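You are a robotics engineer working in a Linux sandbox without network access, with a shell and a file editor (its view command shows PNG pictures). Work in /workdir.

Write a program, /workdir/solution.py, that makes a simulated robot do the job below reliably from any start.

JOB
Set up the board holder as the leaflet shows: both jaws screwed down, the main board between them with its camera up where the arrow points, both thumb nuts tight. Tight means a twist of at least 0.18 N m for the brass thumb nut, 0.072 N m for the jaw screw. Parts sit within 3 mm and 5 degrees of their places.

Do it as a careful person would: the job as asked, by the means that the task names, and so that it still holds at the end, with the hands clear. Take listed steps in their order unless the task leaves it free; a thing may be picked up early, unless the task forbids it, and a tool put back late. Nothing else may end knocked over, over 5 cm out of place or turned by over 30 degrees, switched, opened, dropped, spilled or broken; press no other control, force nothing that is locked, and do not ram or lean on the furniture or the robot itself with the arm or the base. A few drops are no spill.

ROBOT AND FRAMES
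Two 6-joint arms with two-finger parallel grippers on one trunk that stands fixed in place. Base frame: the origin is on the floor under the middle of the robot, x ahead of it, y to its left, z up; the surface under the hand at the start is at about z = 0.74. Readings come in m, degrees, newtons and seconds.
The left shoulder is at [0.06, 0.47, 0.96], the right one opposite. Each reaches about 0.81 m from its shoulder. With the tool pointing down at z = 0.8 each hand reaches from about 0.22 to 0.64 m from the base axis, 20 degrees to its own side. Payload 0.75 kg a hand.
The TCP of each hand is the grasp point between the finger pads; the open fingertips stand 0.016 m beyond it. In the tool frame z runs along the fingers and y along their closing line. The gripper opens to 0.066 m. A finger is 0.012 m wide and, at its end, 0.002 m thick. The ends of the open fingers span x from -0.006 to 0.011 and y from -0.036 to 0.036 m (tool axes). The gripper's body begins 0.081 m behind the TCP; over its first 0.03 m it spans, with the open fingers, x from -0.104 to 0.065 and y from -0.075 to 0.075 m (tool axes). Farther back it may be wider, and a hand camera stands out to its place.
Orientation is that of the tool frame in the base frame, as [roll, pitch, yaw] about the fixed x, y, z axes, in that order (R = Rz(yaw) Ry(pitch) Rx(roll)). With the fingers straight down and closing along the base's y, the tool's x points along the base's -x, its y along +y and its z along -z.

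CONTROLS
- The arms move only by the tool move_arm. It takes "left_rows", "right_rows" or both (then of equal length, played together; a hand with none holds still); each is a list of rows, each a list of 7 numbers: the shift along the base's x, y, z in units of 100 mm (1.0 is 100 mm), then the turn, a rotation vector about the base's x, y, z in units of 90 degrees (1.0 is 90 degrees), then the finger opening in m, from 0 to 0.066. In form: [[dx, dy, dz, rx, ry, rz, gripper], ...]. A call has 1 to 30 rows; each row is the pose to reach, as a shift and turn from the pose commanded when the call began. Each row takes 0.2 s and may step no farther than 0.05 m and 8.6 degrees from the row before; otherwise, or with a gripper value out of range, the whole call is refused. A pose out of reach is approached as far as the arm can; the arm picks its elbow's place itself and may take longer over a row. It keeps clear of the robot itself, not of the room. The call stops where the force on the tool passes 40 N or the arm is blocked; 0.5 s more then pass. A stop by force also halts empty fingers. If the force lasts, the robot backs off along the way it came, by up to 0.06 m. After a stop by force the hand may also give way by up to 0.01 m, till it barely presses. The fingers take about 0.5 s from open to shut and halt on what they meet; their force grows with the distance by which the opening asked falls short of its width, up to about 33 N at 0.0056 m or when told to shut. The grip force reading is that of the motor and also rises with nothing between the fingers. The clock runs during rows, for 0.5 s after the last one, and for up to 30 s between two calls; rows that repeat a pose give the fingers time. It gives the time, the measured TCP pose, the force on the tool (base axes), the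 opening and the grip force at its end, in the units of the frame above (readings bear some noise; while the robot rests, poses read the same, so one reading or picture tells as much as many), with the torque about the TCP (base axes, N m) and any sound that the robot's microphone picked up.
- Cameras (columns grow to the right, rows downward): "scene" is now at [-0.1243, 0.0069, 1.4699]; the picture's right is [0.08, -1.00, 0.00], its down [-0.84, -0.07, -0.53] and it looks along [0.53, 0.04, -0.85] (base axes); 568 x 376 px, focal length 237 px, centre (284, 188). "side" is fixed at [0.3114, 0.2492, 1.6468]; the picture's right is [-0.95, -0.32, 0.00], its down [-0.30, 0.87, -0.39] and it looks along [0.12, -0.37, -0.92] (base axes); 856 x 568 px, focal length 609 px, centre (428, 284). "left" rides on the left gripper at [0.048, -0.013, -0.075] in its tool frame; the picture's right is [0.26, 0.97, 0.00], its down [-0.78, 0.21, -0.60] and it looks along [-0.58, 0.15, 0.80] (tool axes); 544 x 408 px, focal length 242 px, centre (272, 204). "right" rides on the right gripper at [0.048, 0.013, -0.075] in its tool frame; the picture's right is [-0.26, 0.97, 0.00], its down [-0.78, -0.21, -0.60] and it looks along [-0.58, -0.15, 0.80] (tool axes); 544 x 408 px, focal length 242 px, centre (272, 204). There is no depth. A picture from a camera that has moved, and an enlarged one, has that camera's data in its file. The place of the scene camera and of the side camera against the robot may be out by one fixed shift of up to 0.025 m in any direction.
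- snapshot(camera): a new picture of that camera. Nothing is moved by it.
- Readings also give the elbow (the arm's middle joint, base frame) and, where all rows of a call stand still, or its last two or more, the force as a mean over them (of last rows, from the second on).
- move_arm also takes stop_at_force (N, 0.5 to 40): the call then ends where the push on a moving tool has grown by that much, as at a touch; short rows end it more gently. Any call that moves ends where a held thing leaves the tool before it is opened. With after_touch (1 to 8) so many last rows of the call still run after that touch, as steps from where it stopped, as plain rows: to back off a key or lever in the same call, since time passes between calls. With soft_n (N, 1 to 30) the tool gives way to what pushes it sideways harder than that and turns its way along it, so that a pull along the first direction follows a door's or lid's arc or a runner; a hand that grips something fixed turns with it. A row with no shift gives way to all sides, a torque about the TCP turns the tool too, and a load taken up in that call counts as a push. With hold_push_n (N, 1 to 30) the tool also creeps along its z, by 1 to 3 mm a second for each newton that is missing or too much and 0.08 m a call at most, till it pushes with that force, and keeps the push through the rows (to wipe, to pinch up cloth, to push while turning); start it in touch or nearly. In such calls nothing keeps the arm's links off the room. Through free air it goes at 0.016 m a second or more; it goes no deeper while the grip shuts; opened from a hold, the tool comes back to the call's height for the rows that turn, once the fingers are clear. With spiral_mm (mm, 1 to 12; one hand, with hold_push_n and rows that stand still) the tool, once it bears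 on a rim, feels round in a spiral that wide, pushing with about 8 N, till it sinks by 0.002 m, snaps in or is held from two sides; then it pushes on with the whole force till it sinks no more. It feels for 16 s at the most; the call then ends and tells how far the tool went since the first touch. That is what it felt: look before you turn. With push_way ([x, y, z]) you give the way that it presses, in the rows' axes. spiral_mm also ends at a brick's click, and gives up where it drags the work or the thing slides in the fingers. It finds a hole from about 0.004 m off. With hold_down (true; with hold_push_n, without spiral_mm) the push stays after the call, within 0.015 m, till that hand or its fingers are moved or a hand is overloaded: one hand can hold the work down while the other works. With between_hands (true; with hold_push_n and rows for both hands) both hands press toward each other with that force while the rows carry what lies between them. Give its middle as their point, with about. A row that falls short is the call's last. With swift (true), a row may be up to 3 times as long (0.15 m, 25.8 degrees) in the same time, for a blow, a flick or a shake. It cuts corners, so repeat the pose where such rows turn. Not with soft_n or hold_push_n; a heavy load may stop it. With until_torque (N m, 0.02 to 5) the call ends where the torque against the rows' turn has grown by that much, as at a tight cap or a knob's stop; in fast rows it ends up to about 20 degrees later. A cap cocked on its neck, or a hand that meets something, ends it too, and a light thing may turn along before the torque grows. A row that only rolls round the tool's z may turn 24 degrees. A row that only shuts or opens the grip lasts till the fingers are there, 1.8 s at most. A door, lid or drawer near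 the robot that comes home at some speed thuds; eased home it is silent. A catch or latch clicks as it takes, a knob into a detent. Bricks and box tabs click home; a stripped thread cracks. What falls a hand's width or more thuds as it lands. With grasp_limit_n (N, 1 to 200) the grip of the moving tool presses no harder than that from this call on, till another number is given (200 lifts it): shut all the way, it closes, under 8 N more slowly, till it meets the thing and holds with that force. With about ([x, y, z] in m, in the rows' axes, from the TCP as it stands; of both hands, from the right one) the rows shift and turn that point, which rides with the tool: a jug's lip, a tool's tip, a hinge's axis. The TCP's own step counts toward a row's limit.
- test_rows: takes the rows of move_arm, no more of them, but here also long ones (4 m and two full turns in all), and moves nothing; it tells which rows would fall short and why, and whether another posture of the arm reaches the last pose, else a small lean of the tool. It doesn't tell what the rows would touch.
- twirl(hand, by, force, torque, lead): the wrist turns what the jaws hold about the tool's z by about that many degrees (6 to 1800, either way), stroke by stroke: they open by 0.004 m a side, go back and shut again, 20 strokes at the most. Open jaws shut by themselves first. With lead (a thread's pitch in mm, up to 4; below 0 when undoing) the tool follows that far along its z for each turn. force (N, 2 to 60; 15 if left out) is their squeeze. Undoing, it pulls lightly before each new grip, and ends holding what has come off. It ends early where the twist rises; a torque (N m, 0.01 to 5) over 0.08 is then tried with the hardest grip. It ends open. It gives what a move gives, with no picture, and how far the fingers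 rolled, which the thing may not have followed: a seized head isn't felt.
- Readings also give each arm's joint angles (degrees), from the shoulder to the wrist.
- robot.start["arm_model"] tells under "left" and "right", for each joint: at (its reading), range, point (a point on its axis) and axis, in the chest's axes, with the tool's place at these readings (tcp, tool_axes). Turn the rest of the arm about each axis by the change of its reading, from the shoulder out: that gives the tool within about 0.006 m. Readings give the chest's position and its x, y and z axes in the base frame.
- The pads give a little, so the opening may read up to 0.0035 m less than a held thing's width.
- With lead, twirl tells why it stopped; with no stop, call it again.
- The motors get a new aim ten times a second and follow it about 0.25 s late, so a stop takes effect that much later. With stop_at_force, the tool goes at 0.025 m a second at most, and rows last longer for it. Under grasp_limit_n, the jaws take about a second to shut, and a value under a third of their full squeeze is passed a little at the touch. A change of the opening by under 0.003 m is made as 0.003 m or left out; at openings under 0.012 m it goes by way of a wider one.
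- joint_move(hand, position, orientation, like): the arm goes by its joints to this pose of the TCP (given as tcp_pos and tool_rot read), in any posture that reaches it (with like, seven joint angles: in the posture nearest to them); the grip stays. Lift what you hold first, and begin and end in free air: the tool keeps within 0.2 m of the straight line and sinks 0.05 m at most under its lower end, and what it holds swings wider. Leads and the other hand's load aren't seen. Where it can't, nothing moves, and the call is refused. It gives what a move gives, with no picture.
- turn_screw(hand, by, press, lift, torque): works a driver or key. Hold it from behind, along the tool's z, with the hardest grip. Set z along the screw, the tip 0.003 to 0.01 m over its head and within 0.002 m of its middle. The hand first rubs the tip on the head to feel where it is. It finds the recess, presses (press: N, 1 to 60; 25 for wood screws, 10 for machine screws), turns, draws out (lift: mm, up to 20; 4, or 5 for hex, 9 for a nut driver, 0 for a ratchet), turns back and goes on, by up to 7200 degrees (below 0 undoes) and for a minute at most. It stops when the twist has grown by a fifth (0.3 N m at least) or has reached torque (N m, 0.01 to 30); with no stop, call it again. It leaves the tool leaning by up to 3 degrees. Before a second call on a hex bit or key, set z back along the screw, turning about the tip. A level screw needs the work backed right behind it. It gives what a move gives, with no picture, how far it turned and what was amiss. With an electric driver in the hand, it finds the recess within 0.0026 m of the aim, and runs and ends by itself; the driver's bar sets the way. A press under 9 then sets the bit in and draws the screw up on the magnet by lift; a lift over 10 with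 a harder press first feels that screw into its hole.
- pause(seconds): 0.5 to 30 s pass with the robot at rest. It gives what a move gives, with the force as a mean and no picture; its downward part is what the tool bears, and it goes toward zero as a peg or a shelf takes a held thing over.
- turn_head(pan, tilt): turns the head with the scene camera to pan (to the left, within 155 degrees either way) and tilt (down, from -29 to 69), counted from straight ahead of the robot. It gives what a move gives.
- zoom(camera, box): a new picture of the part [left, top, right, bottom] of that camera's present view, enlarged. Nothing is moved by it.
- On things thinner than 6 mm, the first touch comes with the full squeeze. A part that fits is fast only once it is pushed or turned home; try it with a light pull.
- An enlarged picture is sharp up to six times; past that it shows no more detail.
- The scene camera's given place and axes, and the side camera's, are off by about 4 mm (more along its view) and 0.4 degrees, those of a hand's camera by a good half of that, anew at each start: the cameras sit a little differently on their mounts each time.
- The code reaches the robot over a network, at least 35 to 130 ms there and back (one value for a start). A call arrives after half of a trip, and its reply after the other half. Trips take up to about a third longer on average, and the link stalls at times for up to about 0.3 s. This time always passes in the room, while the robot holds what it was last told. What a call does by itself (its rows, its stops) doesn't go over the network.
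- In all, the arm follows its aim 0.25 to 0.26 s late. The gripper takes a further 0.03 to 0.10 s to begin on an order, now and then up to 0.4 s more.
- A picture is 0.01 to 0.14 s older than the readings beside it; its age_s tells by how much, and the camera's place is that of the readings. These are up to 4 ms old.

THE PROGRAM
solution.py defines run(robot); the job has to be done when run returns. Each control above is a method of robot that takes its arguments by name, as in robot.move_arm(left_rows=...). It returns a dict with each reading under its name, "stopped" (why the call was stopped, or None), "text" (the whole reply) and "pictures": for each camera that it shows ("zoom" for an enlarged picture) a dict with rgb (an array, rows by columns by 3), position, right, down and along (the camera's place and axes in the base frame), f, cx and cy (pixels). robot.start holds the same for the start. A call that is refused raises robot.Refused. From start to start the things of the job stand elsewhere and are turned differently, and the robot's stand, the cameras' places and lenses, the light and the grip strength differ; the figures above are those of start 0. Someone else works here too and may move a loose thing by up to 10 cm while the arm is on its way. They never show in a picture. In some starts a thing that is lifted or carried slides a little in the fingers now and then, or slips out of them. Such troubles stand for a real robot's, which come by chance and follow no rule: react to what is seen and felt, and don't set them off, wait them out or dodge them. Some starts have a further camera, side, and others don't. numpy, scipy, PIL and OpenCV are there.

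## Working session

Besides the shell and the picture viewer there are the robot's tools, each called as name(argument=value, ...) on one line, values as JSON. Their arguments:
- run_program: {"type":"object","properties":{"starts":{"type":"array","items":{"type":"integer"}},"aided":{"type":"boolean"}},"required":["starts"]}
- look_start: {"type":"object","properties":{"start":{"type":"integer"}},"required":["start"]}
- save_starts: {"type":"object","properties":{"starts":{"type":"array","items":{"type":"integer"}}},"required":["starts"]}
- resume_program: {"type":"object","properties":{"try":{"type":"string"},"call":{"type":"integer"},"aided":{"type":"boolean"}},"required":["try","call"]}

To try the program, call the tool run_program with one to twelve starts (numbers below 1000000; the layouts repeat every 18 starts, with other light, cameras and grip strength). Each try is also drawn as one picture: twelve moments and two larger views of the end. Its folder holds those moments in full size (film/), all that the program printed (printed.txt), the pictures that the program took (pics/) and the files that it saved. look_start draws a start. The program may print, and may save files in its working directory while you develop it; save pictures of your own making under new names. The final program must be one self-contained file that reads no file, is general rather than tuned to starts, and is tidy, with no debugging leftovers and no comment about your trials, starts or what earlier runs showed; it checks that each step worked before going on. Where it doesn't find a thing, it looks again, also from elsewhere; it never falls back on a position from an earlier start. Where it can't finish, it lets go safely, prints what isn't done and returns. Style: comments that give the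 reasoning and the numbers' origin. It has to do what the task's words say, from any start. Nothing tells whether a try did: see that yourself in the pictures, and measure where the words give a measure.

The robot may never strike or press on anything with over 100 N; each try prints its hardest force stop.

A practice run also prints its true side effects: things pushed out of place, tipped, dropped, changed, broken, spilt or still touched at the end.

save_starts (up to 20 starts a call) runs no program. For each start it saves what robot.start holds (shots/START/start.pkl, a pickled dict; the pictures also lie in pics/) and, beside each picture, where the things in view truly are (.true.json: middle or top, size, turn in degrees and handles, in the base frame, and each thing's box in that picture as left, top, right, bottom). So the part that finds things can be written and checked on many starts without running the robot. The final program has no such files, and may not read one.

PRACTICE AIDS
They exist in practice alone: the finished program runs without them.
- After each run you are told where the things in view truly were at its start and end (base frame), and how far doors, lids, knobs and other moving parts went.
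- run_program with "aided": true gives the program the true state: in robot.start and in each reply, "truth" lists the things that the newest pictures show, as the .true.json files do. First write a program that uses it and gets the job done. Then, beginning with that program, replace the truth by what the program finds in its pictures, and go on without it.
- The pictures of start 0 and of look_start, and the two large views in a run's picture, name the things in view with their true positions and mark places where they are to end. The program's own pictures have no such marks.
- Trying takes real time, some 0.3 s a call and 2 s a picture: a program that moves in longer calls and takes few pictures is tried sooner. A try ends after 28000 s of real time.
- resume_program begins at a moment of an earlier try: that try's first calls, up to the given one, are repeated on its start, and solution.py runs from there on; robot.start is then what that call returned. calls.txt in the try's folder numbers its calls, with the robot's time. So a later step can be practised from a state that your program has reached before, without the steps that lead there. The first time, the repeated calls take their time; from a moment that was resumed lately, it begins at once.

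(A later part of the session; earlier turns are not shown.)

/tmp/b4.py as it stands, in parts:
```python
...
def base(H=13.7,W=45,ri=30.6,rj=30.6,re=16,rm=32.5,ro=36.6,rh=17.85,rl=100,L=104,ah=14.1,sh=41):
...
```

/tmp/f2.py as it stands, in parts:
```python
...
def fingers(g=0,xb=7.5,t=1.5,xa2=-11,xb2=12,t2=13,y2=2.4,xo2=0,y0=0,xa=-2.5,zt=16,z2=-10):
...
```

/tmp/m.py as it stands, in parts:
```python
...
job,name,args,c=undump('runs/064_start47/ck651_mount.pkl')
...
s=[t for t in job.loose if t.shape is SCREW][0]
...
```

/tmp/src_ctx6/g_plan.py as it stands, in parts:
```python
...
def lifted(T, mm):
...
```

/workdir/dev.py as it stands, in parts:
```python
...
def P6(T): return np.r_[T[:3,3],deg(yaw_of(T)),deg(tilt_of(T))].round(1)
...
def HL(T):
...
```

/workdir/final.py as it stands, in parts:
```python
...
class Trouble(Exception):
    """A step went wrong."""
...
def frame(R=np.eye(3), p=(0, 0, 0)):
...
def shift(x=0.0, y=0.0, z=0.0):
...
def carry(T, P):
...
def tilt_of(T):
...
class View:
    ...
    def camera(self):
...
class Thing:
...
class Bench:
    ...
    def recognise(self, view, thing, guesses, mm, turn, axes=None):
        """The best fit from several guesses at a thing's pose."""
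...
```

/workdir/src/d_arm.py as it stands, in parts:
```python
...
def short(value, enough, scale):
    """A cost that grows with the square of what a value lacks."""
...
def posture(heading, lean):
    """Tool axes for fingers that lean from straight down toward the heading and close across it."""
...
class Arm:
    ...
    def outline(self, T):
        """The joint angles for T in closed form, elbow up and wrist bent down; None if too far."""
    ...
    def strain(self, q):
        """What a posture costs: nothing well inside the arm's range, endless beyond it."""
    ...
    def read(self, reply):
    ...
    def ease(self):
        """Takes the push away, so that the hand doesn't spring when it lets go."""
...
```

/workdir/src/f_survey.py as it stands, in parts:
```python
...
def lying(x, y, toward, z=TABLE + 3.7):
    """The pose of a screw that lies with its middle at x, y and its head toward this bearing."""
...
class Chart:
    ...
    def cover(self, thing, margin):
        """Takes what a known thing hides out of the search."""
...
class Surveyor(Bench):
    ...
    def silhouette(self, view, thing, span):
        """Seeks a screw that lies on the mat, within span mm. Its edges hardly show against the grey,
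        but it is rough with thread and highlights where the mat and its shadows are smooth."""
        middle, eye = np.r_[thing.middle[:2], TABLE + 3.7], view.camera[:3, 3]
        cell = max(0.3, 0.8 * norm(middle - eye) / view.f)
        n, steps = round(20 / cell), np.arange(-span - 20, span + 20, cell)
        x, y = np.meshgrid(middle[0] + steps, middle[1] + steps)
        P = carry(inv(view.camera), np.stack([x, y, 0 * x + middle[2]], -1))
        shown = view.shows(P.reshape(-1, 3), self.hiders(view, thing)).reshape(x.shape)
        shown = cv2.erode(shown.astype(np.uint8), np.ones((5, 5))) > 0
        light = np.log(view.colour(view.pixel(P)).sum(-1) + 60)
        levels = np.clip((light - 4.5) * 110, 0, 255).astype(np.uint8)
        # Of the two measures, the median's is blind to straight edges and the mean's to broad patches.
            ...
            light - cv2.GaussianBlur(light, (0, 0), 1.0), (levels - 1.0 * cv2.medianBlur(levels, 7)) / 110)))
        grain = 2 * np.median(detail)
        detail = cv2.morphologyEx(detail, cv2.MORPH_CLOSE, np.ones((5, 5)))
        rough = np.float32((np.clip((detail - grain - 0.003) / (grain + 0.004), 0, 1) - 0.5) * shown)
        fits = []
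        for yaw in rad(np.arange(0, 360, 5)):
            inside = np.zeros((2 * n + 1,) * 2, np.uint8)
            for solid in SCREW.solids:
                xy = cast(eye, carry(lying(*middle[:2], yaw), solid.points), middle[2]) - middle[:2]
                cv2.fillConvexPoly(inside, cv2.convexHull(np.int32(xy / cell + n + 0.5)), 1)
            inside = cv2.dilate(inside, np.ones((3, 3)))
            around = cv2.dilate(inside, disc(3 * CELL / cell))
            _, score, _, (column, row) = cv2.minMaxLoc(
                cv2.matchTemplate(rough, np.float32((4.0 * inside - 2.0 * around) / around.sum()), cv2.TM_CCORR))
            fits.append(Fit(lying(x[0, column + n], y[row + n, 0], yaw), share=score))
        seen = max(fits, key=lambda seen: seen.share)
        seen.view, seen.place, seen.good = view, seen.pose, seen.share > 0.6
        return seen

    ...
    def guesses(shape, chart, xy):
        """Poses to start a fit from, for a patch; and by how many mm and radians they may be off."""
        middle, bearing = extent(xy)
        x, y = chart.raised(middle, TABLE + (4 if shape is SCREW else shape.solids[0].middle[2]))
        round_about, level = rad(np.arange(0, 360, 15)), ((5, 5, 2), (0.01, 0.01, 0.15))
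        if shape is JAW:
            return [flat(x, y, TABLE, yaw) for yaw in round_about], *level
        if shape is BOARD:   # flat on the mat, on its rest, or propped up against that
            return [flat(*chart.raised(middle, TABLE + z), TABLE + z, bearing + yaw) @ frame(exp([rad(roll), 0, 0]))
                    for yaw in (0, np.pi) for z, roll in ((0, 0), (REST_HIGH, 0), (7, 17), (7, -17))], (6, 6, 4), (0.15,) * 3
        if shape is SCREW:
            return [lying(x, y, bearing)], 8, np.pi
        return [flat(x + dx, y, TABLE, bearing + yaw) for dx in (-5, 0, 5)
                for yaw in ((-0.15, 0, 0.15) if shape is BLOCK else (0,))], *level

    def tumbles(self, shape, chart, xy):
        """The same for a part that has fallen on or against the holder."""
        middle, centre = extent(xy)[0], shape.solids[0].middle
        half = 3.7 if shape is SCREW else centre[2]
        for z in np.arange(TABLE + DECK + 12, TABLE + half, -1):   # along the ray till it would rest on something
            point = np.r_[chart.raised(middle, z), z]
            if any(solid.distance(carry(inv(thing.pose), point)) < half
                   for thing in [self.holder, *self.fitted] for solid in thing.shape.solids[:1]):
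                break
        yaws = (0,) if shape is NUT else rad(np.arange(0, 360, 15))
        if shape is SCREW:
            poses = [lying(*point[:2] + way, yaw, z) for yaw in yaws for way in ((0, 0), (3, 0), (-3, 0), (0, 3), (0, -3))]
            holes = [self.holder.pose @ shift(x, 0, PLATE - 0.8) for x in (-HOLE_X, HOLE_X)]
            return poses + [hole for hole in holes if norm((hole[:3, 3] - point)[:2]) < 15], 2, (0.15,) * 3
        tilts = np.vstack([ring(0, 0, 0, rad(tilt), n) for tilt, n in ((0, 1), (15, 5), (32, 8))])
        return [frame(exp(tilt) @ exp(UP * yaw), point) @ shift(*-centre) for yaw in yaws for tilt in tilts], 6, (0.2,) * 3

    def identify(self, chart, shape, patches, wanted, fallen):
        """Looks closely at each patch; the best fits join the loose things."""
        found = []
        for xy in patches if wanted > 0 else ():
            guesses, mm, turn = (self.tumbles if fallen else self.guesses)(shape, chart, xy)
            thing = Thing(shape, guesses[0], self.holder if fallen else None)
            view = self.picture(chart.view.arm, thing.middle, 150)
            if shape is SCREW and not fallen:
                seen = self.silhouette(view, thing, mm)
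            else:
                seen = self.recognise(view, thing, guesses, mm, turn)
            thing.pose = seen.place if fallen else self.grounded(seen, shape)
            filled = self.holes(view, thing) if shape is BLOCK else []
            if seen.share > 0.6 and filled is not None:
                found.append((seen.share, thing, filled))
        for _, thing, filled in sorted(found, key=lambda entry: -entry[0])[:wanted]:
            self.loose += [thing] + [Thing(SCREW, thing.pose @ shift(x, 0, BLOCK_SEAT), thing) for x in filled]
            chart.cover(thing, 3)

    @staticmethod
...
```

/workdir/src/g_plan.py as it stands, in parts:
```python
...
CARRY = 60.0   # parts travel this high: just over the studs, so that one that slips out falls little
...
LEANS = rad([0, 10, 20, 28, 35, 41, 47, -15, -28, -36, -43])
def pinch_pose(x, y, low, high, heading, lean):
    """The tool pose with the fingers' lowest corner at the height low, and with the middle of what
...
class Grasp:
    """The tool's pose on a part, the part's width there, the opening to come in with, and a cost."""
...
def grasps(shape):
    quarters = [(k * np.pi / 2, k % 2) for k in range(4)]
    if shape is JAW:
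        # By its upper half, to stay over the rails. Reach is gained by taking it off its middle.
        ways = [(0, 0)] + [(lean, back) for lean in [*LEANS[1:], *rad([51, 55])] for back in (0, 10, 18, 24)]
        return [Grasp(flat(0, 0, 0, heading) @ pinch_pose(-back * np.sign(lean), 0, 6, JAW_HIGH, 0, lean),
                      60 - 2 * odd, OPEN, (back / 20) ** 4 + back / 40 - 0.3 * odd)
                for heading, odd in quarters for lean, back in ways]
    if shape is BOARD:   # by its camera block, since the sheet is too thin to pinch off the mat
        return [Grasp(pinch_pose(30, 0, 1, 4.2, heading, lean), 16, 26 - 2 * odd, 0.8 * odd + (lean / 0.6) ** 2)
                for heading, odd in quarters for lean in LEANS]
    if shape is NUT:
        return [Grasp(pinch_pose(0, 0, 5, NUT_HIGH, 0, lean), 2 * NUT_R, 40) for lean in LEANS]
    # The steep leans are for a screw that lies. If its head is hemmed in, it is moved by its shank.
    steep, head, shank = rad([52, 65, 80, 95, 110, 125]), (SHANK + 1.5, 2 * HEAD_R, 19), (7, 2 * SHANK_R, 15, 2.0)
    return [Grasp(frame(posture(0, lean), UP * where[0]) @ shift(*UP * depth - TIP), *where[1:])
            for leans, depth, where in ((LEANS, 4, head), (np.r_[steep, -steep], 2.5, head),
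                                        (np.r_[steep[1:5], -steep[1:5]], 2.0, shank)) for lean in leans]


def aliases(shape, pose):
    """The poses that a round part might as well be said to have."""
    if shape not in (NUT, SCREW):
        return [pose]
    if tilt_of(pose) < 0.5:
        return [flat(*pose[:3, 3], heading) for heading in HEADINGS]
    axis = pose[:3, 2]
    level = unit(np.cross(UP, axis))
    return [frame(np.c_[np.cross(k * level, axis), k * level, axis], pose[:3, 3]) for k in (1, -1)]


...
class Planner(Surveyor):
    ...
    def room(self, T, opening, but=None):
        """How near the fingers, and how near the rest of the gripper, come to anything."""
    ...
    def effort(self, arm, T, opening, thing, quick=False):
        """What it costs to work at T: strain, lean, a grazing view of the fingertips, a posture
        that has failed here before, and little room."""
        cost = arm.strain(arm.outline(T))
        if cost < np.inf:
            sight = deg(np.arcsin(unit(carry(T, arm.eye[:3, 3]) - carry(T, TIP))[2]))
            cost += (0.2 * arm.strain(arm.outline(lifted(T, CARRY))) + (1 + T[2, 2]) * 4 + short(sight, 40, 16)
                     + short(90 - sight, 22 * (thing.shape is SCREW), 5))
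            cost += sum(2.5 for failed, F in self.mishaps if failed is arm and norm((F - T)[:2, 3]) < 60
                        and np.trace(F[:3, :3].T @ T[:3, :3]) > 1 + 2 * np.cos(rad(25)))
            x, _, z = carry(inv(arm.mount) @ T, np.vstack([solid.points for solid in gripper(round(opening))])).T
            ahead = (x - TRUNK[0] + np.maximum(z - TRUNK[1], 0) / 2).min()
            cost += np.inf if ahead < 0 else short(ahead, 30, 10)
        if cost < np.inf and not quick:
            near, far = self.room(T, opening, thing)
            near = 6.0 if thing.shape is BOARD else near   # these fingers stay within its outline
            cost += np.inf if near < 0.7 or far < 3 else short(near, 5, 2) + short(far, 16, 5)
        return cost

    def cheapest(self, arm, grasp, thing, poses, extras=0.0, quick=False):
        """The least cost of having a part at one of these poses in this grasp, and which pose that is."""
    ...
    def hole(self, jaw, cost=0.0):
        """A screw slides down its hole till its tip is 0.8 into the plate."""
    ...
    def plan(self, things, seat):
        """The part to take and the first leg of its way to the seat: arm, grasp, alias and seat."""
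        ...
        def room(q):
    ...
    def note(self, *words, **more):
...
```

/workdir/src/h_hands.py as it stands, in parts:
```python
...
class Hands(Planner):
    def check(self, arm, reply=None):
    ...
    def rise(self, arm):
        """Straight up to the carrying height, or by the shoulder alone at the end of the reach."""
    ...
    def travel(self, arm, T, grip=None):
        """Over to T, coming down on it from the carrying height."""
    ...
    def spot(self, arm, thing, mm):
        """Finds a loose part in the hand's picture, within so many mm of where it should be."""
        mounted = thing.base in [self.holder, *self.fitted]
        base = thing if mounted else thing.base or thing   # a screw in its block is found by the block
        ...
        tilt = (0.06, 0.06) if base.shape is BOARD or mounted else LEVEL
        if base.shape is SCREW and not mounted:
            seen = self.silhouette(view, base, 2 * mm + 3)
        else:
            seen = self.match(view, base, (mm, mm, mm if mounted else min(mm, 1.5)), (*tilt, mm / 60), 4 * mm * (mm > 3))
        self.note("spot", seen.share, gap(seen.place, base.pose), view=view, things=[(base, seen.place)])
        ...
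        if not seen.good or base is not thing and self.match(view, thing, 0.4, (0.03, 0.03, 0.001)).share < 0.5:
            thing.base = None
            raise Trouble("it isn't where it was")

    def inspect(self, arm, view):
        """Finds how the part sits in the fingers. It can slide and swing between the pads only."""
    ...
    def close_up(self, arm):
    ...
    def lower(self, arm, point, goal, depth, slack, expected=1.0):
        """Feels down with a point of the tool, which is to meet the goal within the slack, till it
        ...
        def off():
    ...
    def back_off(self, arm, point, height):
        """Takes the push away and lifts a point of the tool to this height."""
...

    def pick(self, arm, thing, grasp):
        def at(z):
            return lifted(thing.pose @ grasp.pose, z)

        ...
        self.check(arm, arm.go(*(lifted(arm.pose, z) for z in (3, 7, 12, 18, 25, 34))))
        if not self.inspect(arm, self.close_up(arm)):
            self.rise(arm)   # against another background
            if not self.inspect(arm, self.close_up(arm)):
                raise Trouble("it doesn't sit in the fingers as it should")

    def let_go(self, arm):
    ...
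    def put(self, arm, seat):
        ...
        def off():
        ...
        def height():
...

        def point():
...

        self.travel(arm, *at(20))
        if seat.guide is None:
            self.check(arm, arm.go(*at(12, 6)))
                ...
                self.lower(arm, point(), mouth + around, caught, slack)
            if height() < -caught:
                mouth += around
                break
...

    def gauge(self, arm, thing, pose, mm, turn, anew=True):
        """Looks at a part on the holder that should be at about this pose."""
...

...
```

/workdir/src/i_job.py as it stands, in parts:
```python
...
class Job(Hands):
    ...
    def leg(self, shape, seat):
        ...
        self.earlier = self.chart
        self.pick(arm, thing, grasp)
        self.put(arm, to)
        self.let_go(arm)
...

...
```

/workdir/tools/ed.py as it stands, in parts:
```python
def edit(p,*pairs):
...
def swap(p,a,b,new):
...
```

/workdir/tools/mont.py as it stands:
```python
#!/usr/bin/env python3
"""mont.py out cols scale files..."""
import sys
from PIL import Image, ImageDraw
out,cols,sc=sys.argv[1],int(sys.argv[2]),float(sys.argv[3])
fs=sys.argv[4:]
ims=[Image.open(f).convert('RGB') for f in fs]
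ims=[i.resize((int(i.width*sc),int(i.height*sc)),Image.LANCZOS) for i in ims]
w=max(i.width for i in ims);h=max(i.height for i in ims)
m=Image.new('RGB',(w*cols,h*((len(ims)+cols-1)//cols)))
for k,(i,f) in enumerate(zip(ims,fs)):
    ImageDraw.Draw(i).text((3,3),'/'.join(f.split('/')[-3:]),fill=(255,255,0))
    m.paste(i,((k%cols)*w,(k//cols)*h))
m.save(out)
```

View /tmp/a.png

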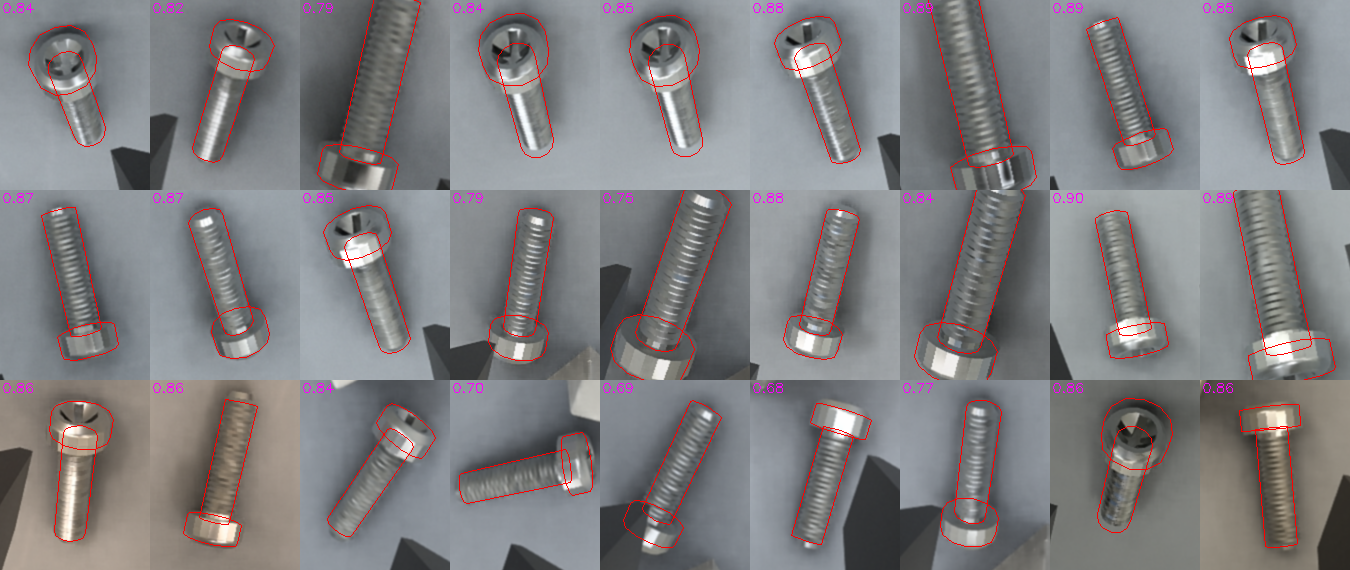

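```bash
cd /workdir && cat > /tmp/e.py <<'EOF'
exec(open('/workdir/tools/ed.py').read())
edit('f_survey.py',
('''        """Seeks a screw that lies on the mat, within span mm. Its edges hardly show against the grey,
        but it is rough with thread and highlights where the mat and its shadows are smooth."""
        middle, eye = np.r_[thing.middle[:2], TABLE + 3.7], view.camera[:3, 3]
''','''        """Seeks a lying screw within span mm. Its edges hardly show against the grey, but it is
        rough with thread and highlights where the mat and its shadows are smooth."""
        middle, eye = carry(thing.pose, UP * (SHANK + HEAD) / 2), view.camera[:3, 3]
'''),
('''carry(lying(*middle[:2], yaw), solid.points)''','''carry(lying(*middle[:2], yaw, middle[2]), solid.points)'''),
('''lying(x[0, column + n], y[row + n, 0], yaw), share''','''lying(x[0, column + n], y[row + n, 0], yaw, middle[2]), share'''),
('''        yaws = (0,) if shape is NUT else rad(np.arange(0, 360, 15))
        if shape is SCREW:
            poses = [lying(*point[:2] + way, yaw, z) for yaw in yaws for way in ((0, 0), (3, 0), (-3, 0), (0, 3), (0, -3))]
            holes = [self.holder.pose @ shift(x, 0, PLATE - 0.8) for x in (-HOLE_X, HOLE_X)]
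            return poses + [hole for hole in holes if norm((hole[:3, 3] - point)[:2]) < 15], 2, (0.15,) * 3
''','''        if shape is SCREW:   # lying there, or else standing in a hole close by
            holes = [self.holder.pose @ shift(x, 0, PLATE - 0.8) for x in (-HOLE_X, HOLE_X)]
            return [lying(*point[:2], 0, z + 0.5)] + [hole for hole in holes if norm((hole[:3, 3] - point)[:2]) < 15], 1, 0.02
        yaws = (0,) if shape is NUT else rad(np.arange(0, 360, 15))
'''),
('''            return [lying(x, y, bearing)], 8, np.pi
''','''            return [lying(x, y, bearing)], *level
'''),
('''            if shape is SCREW and not fallen:
                seen = self.silhouette(view, thing, mm)
            else:
                seen = self.recognise(view, thing, guesses, mm, turn)
''','''            seen = self.recognise(view, thing, guesses[-1:] if shape is SCREW else guesses, mm, turn)
            if shape is SCREW and not (seen.good and tilt_of(seen.place) < 0.2):
                seen = self.silhouette(view, thing, 8)
'''),
('''        for _, thing, filled in sorted(found, key=lambda entry: -entry[0])[:wanted]:
            self.loose += [thing] + [Thing(SCREW, thing.pose @ shift(x, 0, BLOCK_SEAT), thing) for x in filled]
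            chart.cover(thing, 3)
''','''        for _, thing, filled in sorted(found, key=lambda entry: -entry[0]):
            if wanted and all(norm(thing.middle - other.middle) > 8 for other in self.loose if other.shape is shape):
                self.loose += [thing] + [Thing(SCREW, thing.pose @ shift(x, 0, BLOCK_SEAT), thing) for x in filled]
                chart.cover(thing, 3)
                wanted -= 1
'''))
swap('g_plan.py','    # The steep leans are for a screw that lies.','def aliases(',
'''    ways = [Grasp(frame(posture(0, lean), UP * (SHANK + 1.5)) @ shift(*UP * 4 - TIP), 2 * HEAD_R, 19) for lean in LEANS]
    # One that lies has to be taken at a slant, from behind its head, if it is to be set upright. The
    # other holds, by the head or by the shank, only serve to lay it down where that can be done.
    laid = lying(0, 0, 0)
    for along, radius, leans in ((SHANK + 1.5, HEAD_R, (0, 20, 34, 38, 42, 46)), (7, SHANK_R, (-15, 0, 15))):
        for heading, lean in [(np.pi, lean) for lean in leans] + [(0, lean) for lean in leans if lean < 30]:
            pose = pinch_pose(carry(laid, UP * along)[0], 0, TABLE + 0.2, TABLE + 2 * radius, heading, rad(lean))
            ways.append(Grasp(inv(laid) @ pose, 2 * radius, 2 * radius + 10, 1.0 * (lean < 30)))
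    return ways


''')
edit('g_plan.py',
('''            cost += (0.2 * arm.strain(arm.outline(lifted(T, CARRY))) + (1 + T[2, 2]) * 4 + short(sight, 40, 16)
                     + short(90 - sight, 22 * (thing.shape is SCREW), 5))
''','''            cost += 0.2 * arm.strain(arm.outline(lifted(T, CARRY))) + (1 + T[2, 2]) * 4 + short(sight, 40, 16)
            if thing.shape is SCREW and carry(T, TIP)[2] > TABLE + 12:
                # Seen from straight above, its head hides its tip; seen side on, its swing doesn't show.
                cost += short(90 - sight, 22, 6) + short(sight, 20, 3)
'''))
edit('h_hands.py',
('''        if base.shape is SCREW and not mounted:
            seen = self.silhouette(view, base, 2 * mm + 3)
        else:
''','''        if base.shape is SCREW and tilt_of(base.pose) > 1:
            seen = self.silhouette(view, base, 2 * mm + 3)
            seen.place = max(aliases(SCREW, seen.place), key=lambda pose: np.trace(inv(pose) @ base.pose))
        elif base.shape is SCREW:   # it stands in a jaw's hole
            seen = self.gauge(arm, base, base.pose, (0.6, 0.6, 1.0), 0.02, False)
        else:
'''),
('''            thing.base = None
            raise Trouble("it isn't where it was")''','''            if not (mounted and seen.share > 0.35):   # a poor fit, yet something is there
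                thing.base = None
            raise Trouble("it isn't where it was")'''),
('''    def pick(self, arm, thing, grasp):
        def at(z):''','''    def pick(self, arm, thing, grasp):
        """Takes a part and lifts it. Tells whether it could be seen how it sits in the fingers."""
        def at(z):'''),
('''        if not self.inspect(arm, self.close_up(arm)):
            self.rise(arm)   # against another background
            if not self.inspect(arm, self.close_up(arm)):
                raise Trouble("it doesn't sit in the fingers as it should")
''','''        if self.inspect(arm, self.close_up(arm)):
            return True
        self.rise(arm)   # against another background
        return self.inspect(arm, self.close_up(arm))
'''),
('''        self.travel(arm, *at(20))
        if seat.guide is None:''','''        def sink(around):
            """Down the stud or the hole, centred anew wherever it sticks. A screw that hasn't gone in
            by its own width would topple when let go."""
            mouth[:] += around
            for again in range(3):
                if height() > 10 - seat.entry + seat.slack or again:
                    arm.ease()
                    self.check(arm, arm.go(*at(*np.arange(height() - 1, 6 - seat.entry, -5),
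                                               min(height() - 0.5, seat.slack + 4 - seat.entry))))
                self.lower(arm, point(), mouth, seat.entry - seat.slack + 2.5 * (not seat.slack), 1.0, 2 - seat.entry)
                self.note("down", off(), seat.entry)
                if height() < seat.slack + 2 - seat.entry:
                    return True
            return thing.shape is not SCREW

        self.travel(arm, *at(20))
        if seat.guide is None:'''))
swap('h_hands.py','''            if height() < -caught:
                mouth += around''','    def gauge(','''            if height() < -caught and sink(around):
                return
            self.back_off(arm, point(), mouth[2] + 6)
        raise Trouble("it doesn't go in")

''')
edit('i_job.py',
('''        self.pick(arm, thing, grasp)
''','''        if not self.pick(arm, thing, grasp) and to.guide:
            raise Trouble("it doesn't sit in the fingers as it should")
'''))
EOF
python /tmp/e.py; cat >> /tmp/m.py <<'EOF'
s.pose=r[4].pose
t=time.time();r=job.plan([s],job.seat(SCREW,-1));T=aliases(SCREW,s.pose)[r[3]]@r[2].pose;print(HL(T),P6(r[4].pose),time.time()-t,job.room(T,19,s))
seat=job.seat(SCREW,-1);c,k=job.cheapest(r[1],r[2],s,seat.poses);T=seat.poses[k]@r[2].pose;print(c,HL(T),job.room(T,19,s))
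for g in grasps(SCREW)[11:]:
    print(round(deg(np.arccos(-g.pose[2,2]))),(carry(inv(g.pose),UP*(19.5 if g.width>6 else 7))-TIP).round(1),end=' | ')
EOF
python /tmp/m.py | tail -9
```

```text
left 0.2 (h33 l15) [ 5. 20.]
left 0.8 (h-147 l0) [ 4. 20.]
left 3.7 (h33 l0) [ 1.7 20. ]
plan 9.931228023008345 left 5.0 False
(h-147 l-15) [ 385.5   99.5  742.5 -120.    83.7] 3.03995418548584
plan 3.608848713179966 left 9.0 True
(h60 l42) [592.5  10.2 753.  -89.8   0. ] 0.25238037109375 (6.0, 20.0)
1.4871337424459652 (h165 l-41) (6.0, np.float64(17.266979628931637))
84 [-0.5 -0.  -4.4] | 64 [ 0.7 -0.  -3.2] | 50 [ 1.4 -0.  -2.9] | 46 [ 1.9 -0.  -3.2] | 42 [ 2.3 -0.  -3.6] | 38 [ 2.9  0.  -4.2] | 84 [-0.5  0.  -4.4] | 104 [ 0.7  0.  -3.2] | 99 [-0.6 -0.  -2. ] | 84 [-0.3  0.  -3.1] | 69 [ 0.2  0.  -1.9] | 69 [-0.6  0.  -2. ] | 84 [-0.3  0.  -3.1] | 99 [ 0.2  0.  -1.9] | 
```

run_program(starts=[83,86,44,39])

```text
start 83: the program ran to its end; ended at 2726 s after 2420 calls; force stops 0; side effects: none; picture: runs/068_start83/film.png
truly, at the start (base frame, m): blue holder jaw middle [0.588, 0.125, 0.748], turned -94.0 degrees; blue holder jaw middle [0.637, -0.33, 0.748], turned -6.0 degrees; green main board middle [0.41, -0.015, 0.748], turned -108.0 degrees; jaw screw middle [0.504, 0.086, 0.743], turned -147.0 degrees; jaw screw middle [0.52, 0.119, 0.755], turned -90.0 degrees; brass thumb nut middle [0.531, -0.25, 0.746], turned -55.0 degrees; brass thumb nut middle [0.467, -0.238, 0.746], turned -107.0 degrees; yellow screwdriver middle [0.467, -0.785, 0.81], turned 137.0 degrees; stubby screwdriver middle [0.438, 0.161, 0.756], turned -67.0 degrees; green back cover middle [0.585, -0.973, 0.766], turned -90.0 degrees
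truly, at the end (base frame, m): blue holder jaw middle [0.585, -0.009, 0.762], turned 90.0 degrees; blue holder jaw middle [0.585, -0.146, 0.762], turned -90.0 degrees; green main board middle [0.585, -0.078, 0.768], turned -90.0 degrees; jaw screw middle [0.585, 0.01, 0.759], turned 153.0 degrees; jaw screw middle [0.585, -0.166, 0.759], turned 178.0 degrees; brass thumb nut middle [0.585, -0.138, 0.773], turned 79.0 degrees; brass thumb nut middle [0.585, -0.018, 0.773], turned 137.0 degrees; stubby screwdriver middle [0.438, 0.161, 0.756], turned -67.0 degrees
The jaw: it slipped out of the fingers.

start 86: the program ran to its end; ended at 887 s after 748 calls; force stops 1, the hardest at 40 N; side effects: none; picture: runs/068_start86/film.png
truly, at the start (base frame, m): blue holder jaw middle [0.542, 0.156, 0.748], turned 21.0 degrees; blue holder jaw middle [0.546, -0.291, 0.748], turned -19.0 degrees; green main board middle [0.385, -0.151, 0.748], turned -89.0 degrees; jaw screw middle [0.47, 0.155, 0.755], turned -90.0 degrees; jaw screw middle [0.453, 0.043, 0.743], turned 9.0 degrees; brass thumb nut middle [0.467, -0.215, 0.746], turned -99.0 degrees; brass thumb nut middle [0.562, -0.373, 0.746], turned -98.0 degrees; stubby screwdriver middle [0.374, 0.051, 0.756], turned -69.0 degrees; leaflet middle [0.721, -0.089, 0.873], turned -90.0 degrees
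truly, at the end (base frame, m): blue holder jaw middle [0.535, -0.009, 0.762], turned 90.0 degrees; blue holder jaw middle [0.535, -0.146, 0.762], turned -89.0 degrees; green main board middle [0.385, -0.151, 0.748], turned -89.0 degrees; jaw screw middle [0.535, 0.011, 0.764], turned 146.0 degrees; jaw screw middle [0.535, -0.165, 0.759], turned -60.0 degrees; brass thumb nut middle [0.467, -0.215, 0.746], turned -99.0 degrees; brass thumb nut middle [0.562, -0.373, 0.746], turned -98.0 degrees; stubby screwdriver middle [0.374, 0.051, 0.756], turned -69.0 degrees; yellow screwdriver middle [0.418, -0.785, 0.81], turned 137.0 degrees
The screw: it slipped out of the fingers.
The screw: no hand can take it there.
The screw: no hand can take it there.
The screw: no hand can take it there.
The screw: no hand can take it there.
The screw: no hand can take it there.
The screw: no hand can take it there.
Giving up, as the screw can't be done. Not done: screw, board, thumb nut, thumb nut.

start 44: the program ran to its end; ended at 1910 s after 1499 calls; force stops 0; side effects: none; picture: runs/068_start44/film.png
truly, at the start (base frame, m): blue holder jaw middle [0.426, 0.185, 0.748], turned -176.0 degrees; blue holder jaw middle [0.476, -0.284, 0.748], turned -30.0 degrees; green main board middle [0.317, -0.036, 0.742], turned -59.0 degrees; jaw screw middle [0.37, 0.155, 0.755], turned -90.0 degrees; jaw screw middle [0.37, 0.119, 0.755], turned -90.0 degrees; brass thumb nut middle [0.328, -0.216, 0.746], turned -89.0 degrees; brass thumb nut middle [0.42, -0.377, 0.746], turned -143.0 degrees; stubby screwdriver middle [0.308, 0.086, 0.756], turned -65.0 degrees; leaflet middle [0.721, -0.05, 0.873], turned -76.0 degrees
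truly, at the end (base frame, m): blue holder jaw middle [0.435, -0.009, 0.762], turned 90.0 degrees; blue holder jaw middle [0.435, -0.147, 0.762], turned -90.0 degrees; green main board middle [0.435, -0.078, 0.768], turned -90.0 degrees; jaw screw middle [0.435, 0.01, 0.759], turned -5.0 degrees; jaw screw middle [0.435, -0.166, 0.759], turned 113.0 degrees; brass thumb nut middle [0.435, -0.018, 0.773], turned -113.0 degrees; brass thumb nut middle [0.435, -0.138, 0.773], turned -59.0 degrees; stubby screwdriver middle [0.308, 0.086, 0.756], turned -65.0 degrees; yellow screwdriver middle [0.317, -0.785, 0.81], turned 137.0 degrees
The screw: it doesn't sit in the fingers as it should.

start 39: the program ran to its end; ended at 2333 s after 1940 calls; force stops 0; side effects: none; picture: runs/068_start39/film.png
truly, at the start (base frame, m): blue holder jaw middle [0.68, 0.22, 0.748], turned -173.0 degrees; blue holder jaw middle [0.567, -0.173, 0.748], turned 8.0 degrees; green main board middle [0.34, 0.035, 0.742], turned -87.0 degrees; jaw screw middle [0.47, 0.255, 0.755], turned -90.0 degrees; jaw screw middle [0.47, 0.219, 0.755], turned -90.0 degrees; brass thumb nut middle [0.384, -0.058, 0.746], turned 87.0 degrees; brass thumb nut middle [0.331, -0.143, 0.746], turned -77.0 degrees; stubby screwdriver middle [0.359, 0.159, 0.756], turned -71.0 degrees
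truly, at the end (base frame, m): blue holder jaw middle [0.535, 0.091, 0.762], turned 90.0 degrees; blue holder jaw middle [0.535, -0.046, 0.762], turned -90.0 degrees; green main board middle [0.535, 0.022, 0.768], turned -90.0 degrees; jaw screw middle [0.535, -0.065, 0.759], turned 52.0 degrees; jaw screw middle [0.535, 0.111, 0.759], turned -77.0 degrees; brass thumb nut middle [0.535, 0.082, 0.773], turned 99.0 degrees; brass thumb nut middle [0.535, -0.037, 0.773], turned 133.0 degrees; stubby screwdriver middle [0.359, 0.159, 0.756], turned -71.0 degrees; yellow screwdriver middle [0.418, -0.685, 0.81], turned 137.0 degrees
```

```bash
cd /workdir && tools/sum.sh runs/068_* | cut -c1-600
```

```text
## runs/068_start39
c18 jaw -1 t=14/17: p1 p2 pick l (h-173l-28) put cd-27.9 
c91 jaw 1 t=97/72: p0 p0 pick r (h97l19) put cd-27.9 
c165 screw 1 t=173/121: p5 pick l (h30l-43) put cd-7.2 sweep r[20 90 -10] run22 care7 .85 .97 .96 .91 .93 .98 .94 
c478 screw -1 t=613/456: p0 pick l (h-45l9) held0.70#42 put cd-7.3 sweep l[20 10 -110] run18 care7 .94 .97 .98 .96 .95 .96 .97 
c904 board 0 t=1133/799: p5 pick r (h3l34) put cd-2.7 
c963 thumb nut -1 t=1184/838: p0 pick l (h93l-15) put cd-8.7 sweep l[20 20 -100] run16 care7 x x t.10 t.13 t.10 t.30 t.36 t.39 t.36 
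c1400 thumb nut 1 t=1708/1242: p0 pick r (h-164l20) put cd-6.2 sweep r[28 90 -10] run20 care7 x x t.09 t.17 t.10 t.10 t.32 t.33 t.35 end t=2332/1701
## runs/068_start44
c20 jaw -1 t=13/19: p0 p0 pick l (h3l9) put cd-27.8 
c84 jaw 1 t=76/65: p-0 p-0 pick r (h-120l0) put cd-27.8 
c156 screw 1 t=156/116: p1 pick r (h60l28) put ccd-8.4 sweep r[10 190 10] run12 care7 .79 .95 .96 .96 .99 .98 .92 
c497 screw -1 t=607/435: p0 pick l (h165l9) held0.60#43 held0.63#44 put-mat p3 pick l (h-150l34) put ccd-7.8 sweep l[10 20 -140] gauge0.41#73 run13 care9 .27 .02 .92 .92 .98 .98 .95 .97 .93 
c898 board 0 t=1108/789: p0 pick r (h120l0) put cd-3.9 
c957 thumb nut -1 t=1157/825: p0 pick r (h-105l10) put cd-9.8 sweep r[10 130 -30] run13 care5 x t.11 t.12 t.42 t.40 t.39 
c1246 thumb nut 1 t=1555/1131: p0 pick r (h14l0) put cd-9.5 sweep r[0 190 10] run10 care5 t.11 t.23 t.45 t.40 t.40 end t=1910/1428
## runs/068_start83
c23 jaw -1 t=14/21: p28 p28 pick l (h176l-15) <<c57 STOP stopped in row 7 (left hand): the held thing left the tool; the commanded pose is now the measured on>> <<c57 !! pick it slipped out of the fingers>> p31 pick l (h-3l27) put-mat p27 p12 pick r (h89l41) put cd-26.1 
c195 jaw 1 t=213/158: p0 pick r (h-96l-15) put cd-28.3 
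c258 screw 1 t=280/203: p9 pick l (h45l34) put ccd-7.3 p4 pick r (h-164l-42) put cd-7.2 sweep r[20 100 -10] run20 care7 .93 .95 .98 .95 .86 .89 .95 
c703 screw -1 t=815/593: p10 pick l (h35l15) spot0.63#57 put-mat p3 pick l (h65l34) put cd-7.4 sweep l[41 350 290] <<c1156 STOP stopped in row 1 (left hand): the held thing left the tool; the commanded pose is now the measured >> run34 care11 -.04 -.60 -.58 .96 .99 .99 .98 .99 .95 .98 .96 
c1276 board 0 t=1469/1081: p2 pick r (h161l-32) put cd-3.4 
c1334 thumb nut -1 t=1522/1130: p2 pick r (h-15l-35) put cd-8.4 sweep r[35 70 10] run36 care6 x x x x t.13 t.13 t.15 t.49 t.43 t.42 
c2004 thumb nut 1 t=2233/1628: p0 pick r (h46l-15) put cccd-9.3 sweep r[20 90 -30] run15 care5 t.13 t.12 t.40 t.41 t.39 end t=2726/2022
## runs/068_start86
c19 jaw -1 t=14/18: p9 p3 pick l (h111l-35) put ccd-27.6 
c107 jaw 1 t=114/86: p-0 p-0 pick r (h-108l0) put cd-27.9 
c177 screw 1 t=197/139: p5 pick l (h74l27) put cd-7.5 p1 pick r (h60l28) <<c267 STOP stopped in row 7 (right hand): the held thing left the tool; the commanded pose is now the measured >> <<c267 !! pick it slipped out of the fingers>> p9 spot0.64#28 pick l (h10l0) put-mat p3 pick r (h149l34) put ccd-6.9 sweep r[10 170 -10] <<c466 STOP stopped in row 1 (right hand): the force on the tool passed its limit at 40 N (the readings are from>> run16 care7 x .81 .91 .97 .95 .97 .94 .97 
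c670 screw -1 t=843/602: <<c748 !! mount the screw can't be done>> end t=884/656
```

```bash
cd /workdir && R=runs/068_start86; grep -E "survey" $R/log.txt | sed -n '5,6p;9,10p' | cut -c1-170;  awk '{c=substr($1,2)+0} c>=440 && c<=475' $R/log.txt | cut -c1-110; echo; grep -B1 -A1 "stroke False 0\.\|stroke True 0\.\|stroke .* -0\.0" runs/068_start{83,39,44}/log.txt | grep stroke | cut -d/ -f2- | cut -c1-110;  awk '{c=substr($1,2)+0} c>=515 && c<=530' runs/068_start44/log.txt | cut -c1-110 | tail -5; rm -f /tmp/a.png; Q=runs/068_start44; python tools/mont.py /tmp/a.png 3 0.8 $Q/d043.jpg $Q/d044.jpg $Q/d073.jpg
```

```text
c248 survey rew(554,11,762) nut(583,-373,747) nut(486,-215,747) ard(404,-151,746) ock(487,137,748) rew(473,43,744)
c281 survey nut(583,-373,747) nut(486,-215,747) ard(404,-151,746) ock(487,137,748) rew(472,43,744)
c696 survey nut(584,-378,747) nut(487,-219,747) ard(404,-155,746) ock(488,133,748)
c708 survey nut(580,-368,747) nut(484,-211,747) ard(402,-147,746) ock(486,141,748) rew(644,-283,744)
c440   step False [-0.07 0.16] 5.96
c441   step False [0.44 0.74] 5.64
c442   step False [0.58 0.65] 2.96
c443   step False [-0.64 0.06] 3.79
c445 stroke False 180.08 [0.10 -0.46 0.70] 7.80 0.04 False
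c449 reg r True [-0.17 -0.05 0.35 0.00 -0.02 0.04] (h170 l13)
c450 gauge 0.99 [0.04 0.00 0.00 -0.06 -0.02 -0.00] #43
c451   step False [-3.4 0.1] 8.89
c452   step False [-0.16 0.44] 8.08
c453   step False [0.23 0.70] 7.87
c454   step False [0.29 0.70] 5.37
c455   step False [0.37 0.73] 2.58
c457 stroke False 179.84 [-0.42 -0.72 0.29] 7.80 0.04 False
c461   step False [-2.4 0.1] 9.54
c462   step False [-0.61 -0.23] 7.68
c463   step False [0.86 0.72] 5.76
c464   step False [-0.49 -0.37] 4.64
c465   step False [-0.33 -0.41] 3.04
c466 STOP stopped in row 1 (right hand): the force on the tool passed its limit at 40 N (the readings are from
c466 stroke False -0.00 [0.29 0.41 0.57] 12.00 0.08 False
c470 reg r True [-0.12 -0.24 -0.09 0.02 -0.05 -0.08] (h170 l9)
c471 gauge 0.96 [0.07 -0.17 0.04 0.23 -0.13 -0.00] #44
c472   step False [-2.0 1.2] 12.45
c473   step False [-1.8 -1.0] 5.45
c474   step True [-2.1 -0.9] 4.66
c475   step False [0.1 -0.9] 3.46

068_start83/log.txt:c431 stroke False 110.04 [0.2 -1.1 0.0] 7.70 -0.03 False
068_start83/log.txt:c481 stroke False 110.49 [0.30 -0.14 0.11] 7.70 -0.08 False
068_start83/log.txt:c613 stroke True 40.02 [0.15 -0.06 0.55] 7.30 0.00 False
068_start83/log.txt:c626 stroke True 39.62 [1.0 -0.5 0.6] 7.30 -0.03 False
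068_start83/log.txt:c638 stroke True 39.68 [0.23 -0.77 0.53] 7.30 -0.02 False
068_start83/log.txt:c650 stroke True 39.50 [0.7 -0.9 0.6] 7.30 -0.05 False
068_start83/log.txt:c666 stroke True 39.76 [0.20 -0.74 0.51] 7.30 -0.01 False
068_start83/log.txt:c696 stroke True 39.72 [0.09 -0.25 0.58] 7.30 -0.01 False
068_start83/log.txt:c913 stroke False 59.99 [0.16 -0.03 0.54] 7.70 0.14 False
068_start83/log.txt:c1078 stroke False 59.91 [0.01 -0.03 0.33] 8.00 0.07 False
068_start83/log.txt:c1084 stroke False 59.96 [-1.8 -0.0 0.5] 7.70 0.08 False
068_start83/log.txt-c1089 stroke False 59.83 [-2.4 -0.2 0.3] 7.70 0.10 False
068_start83/log.txt:c1464 stroke False 0.00 [-0.0 -1.3 8.7] 0.00 -0.02 False
068_start83/log.txt:c1515 stroke False -0.00 [1.0 -0.7 6.7] 0.00 0.03 False
068_start83/log.txt:c1565 stroke False 0.00 [2.4 -1.7 6.4] 0.00 0.08 False
068_start83/log.txt:c1656 stroke False 59.51 [0.29 -0.06 -0.41] 26.20 0.09 False
068_start83/log.txt:c1873 stroke False 0.00 [2.6 -5.0 10.6] 0.00 0.07 False
068_start83/log.txt:c1983 stroke True 13.42 [0.52 -0.76 -0.05] 26.60 0.43 torque
068_start83/log.txt:c2411 stroke True 5.85 [0.12 -0.08 0.26] 26.90 0.39 torque
068_start39/log.txt:c263 stroke False 99.98 [0.15 0.89 -0.51] 7.90 -0.02 False
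068_start39/log.txt:c590 stroke False 120.03 [-0.05 -0.08 -0.36] 8.10 0.07 False
068_start39/log.txt:c685 stroke False 120.10 [0.7 -0.0 0.9] 8.10 0.05 False
068_start39/log.txt:c1190 stroke False 0.00 [-0.9 -1.8 10.6] 0.00 0.07 False
068_start39/log.txt:c1210 stroke False 0.00 [1.9 -2.2 8.9] 0.00 -0.01 False
068_start39/log.txt:c1290 stroke True 119.03 [0.13 -0.72 -0.00] 26.60 0.08 False
068_start39/log.txt:c1340 stroke True 119.16 [-0.04 -0.09 0.27] 27.10 0.17 False
068_start39/log.txt:c1520 stroke False 100.56 [-1.0 1.1 -0.0] 26.60 0.06 False
068_start39/log.txt:c1538 stroke False 0.00 [0.1 -0.4 6.2] 0.00 0.06 False
068_start39/log.txt:c1637 stroke False 0.00 [0.9 -1.9 8.1] 0.00 -0.10 False
068_start39/log.txt:c1804 stroke True 100.08 [0.72 -0.06 0.77] 26.60 0.17 False
068_start44/log.txt:c244 stroke False 179.27 [0.71 -0.43 0.09] 7.90 -0.03 False
068_start44/log.txt:c349 stroke False 180.40 [-0.41 -0.31 -0.09] 7.60 -0.04 False
068_start44/log.txt:c682 stroke False 159.68 [0.9 -1.5 0.9] 7.90 -0.03 False
068_start44/log.txt:c786 stroke True 40.04 [-0.22 0.06 0.57] 7.60 -0.01 False
068_start44/log.txt:c1050 stroke False 159.35 [0.07 -0.01 0.44] 26.30 0.06 False
068_start44/log.txt:c1067 stroke False 0.00 [0.3 -3.9 9.0] 0.00 0.01 False
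068_start44/log.txt:c1322 stroke False 180.01 [0.8 1.2 0.6] 26.30 -0.01 False
068_start44/log.txt:c1329 stroke False 179.73 [-0.04 0.66 -0.07] 26.30 -0.01 False
068_start44/log.txt:c1365 stroke False 179.63 [0.1 1.1 -0.0] 26.30 0.09 False
068_start44/log.txt:c1399 stroke False 180.32 [1.3 0.9 0.7] 26.30 -0.02 False
068_start44/log.txt:c1462 stroke True 178.92 [0.2 2.4 -0.0] 26.30 0.23 False
068_start44/log.txt:c1483 stroke True 26.20 [-0.80 0.14 -0.03] 26.30 0.40 torque
c522   step False [0.13 0.09] 1.45
c523 grip [1.5 1.2 -2.1 -0.0 -0.1 -0.2] 7.60 33.30
c525 held 0.60 56 [-0.7 -0.8 1.7 -1.6 2.6 -0.7] #43
c527 held 0.63 58 [-1.2 -0.8 1.1 -1.5 3.0 -0.7] #44
c528 == put left [440.5 174.5 742.5] t=643/464
```

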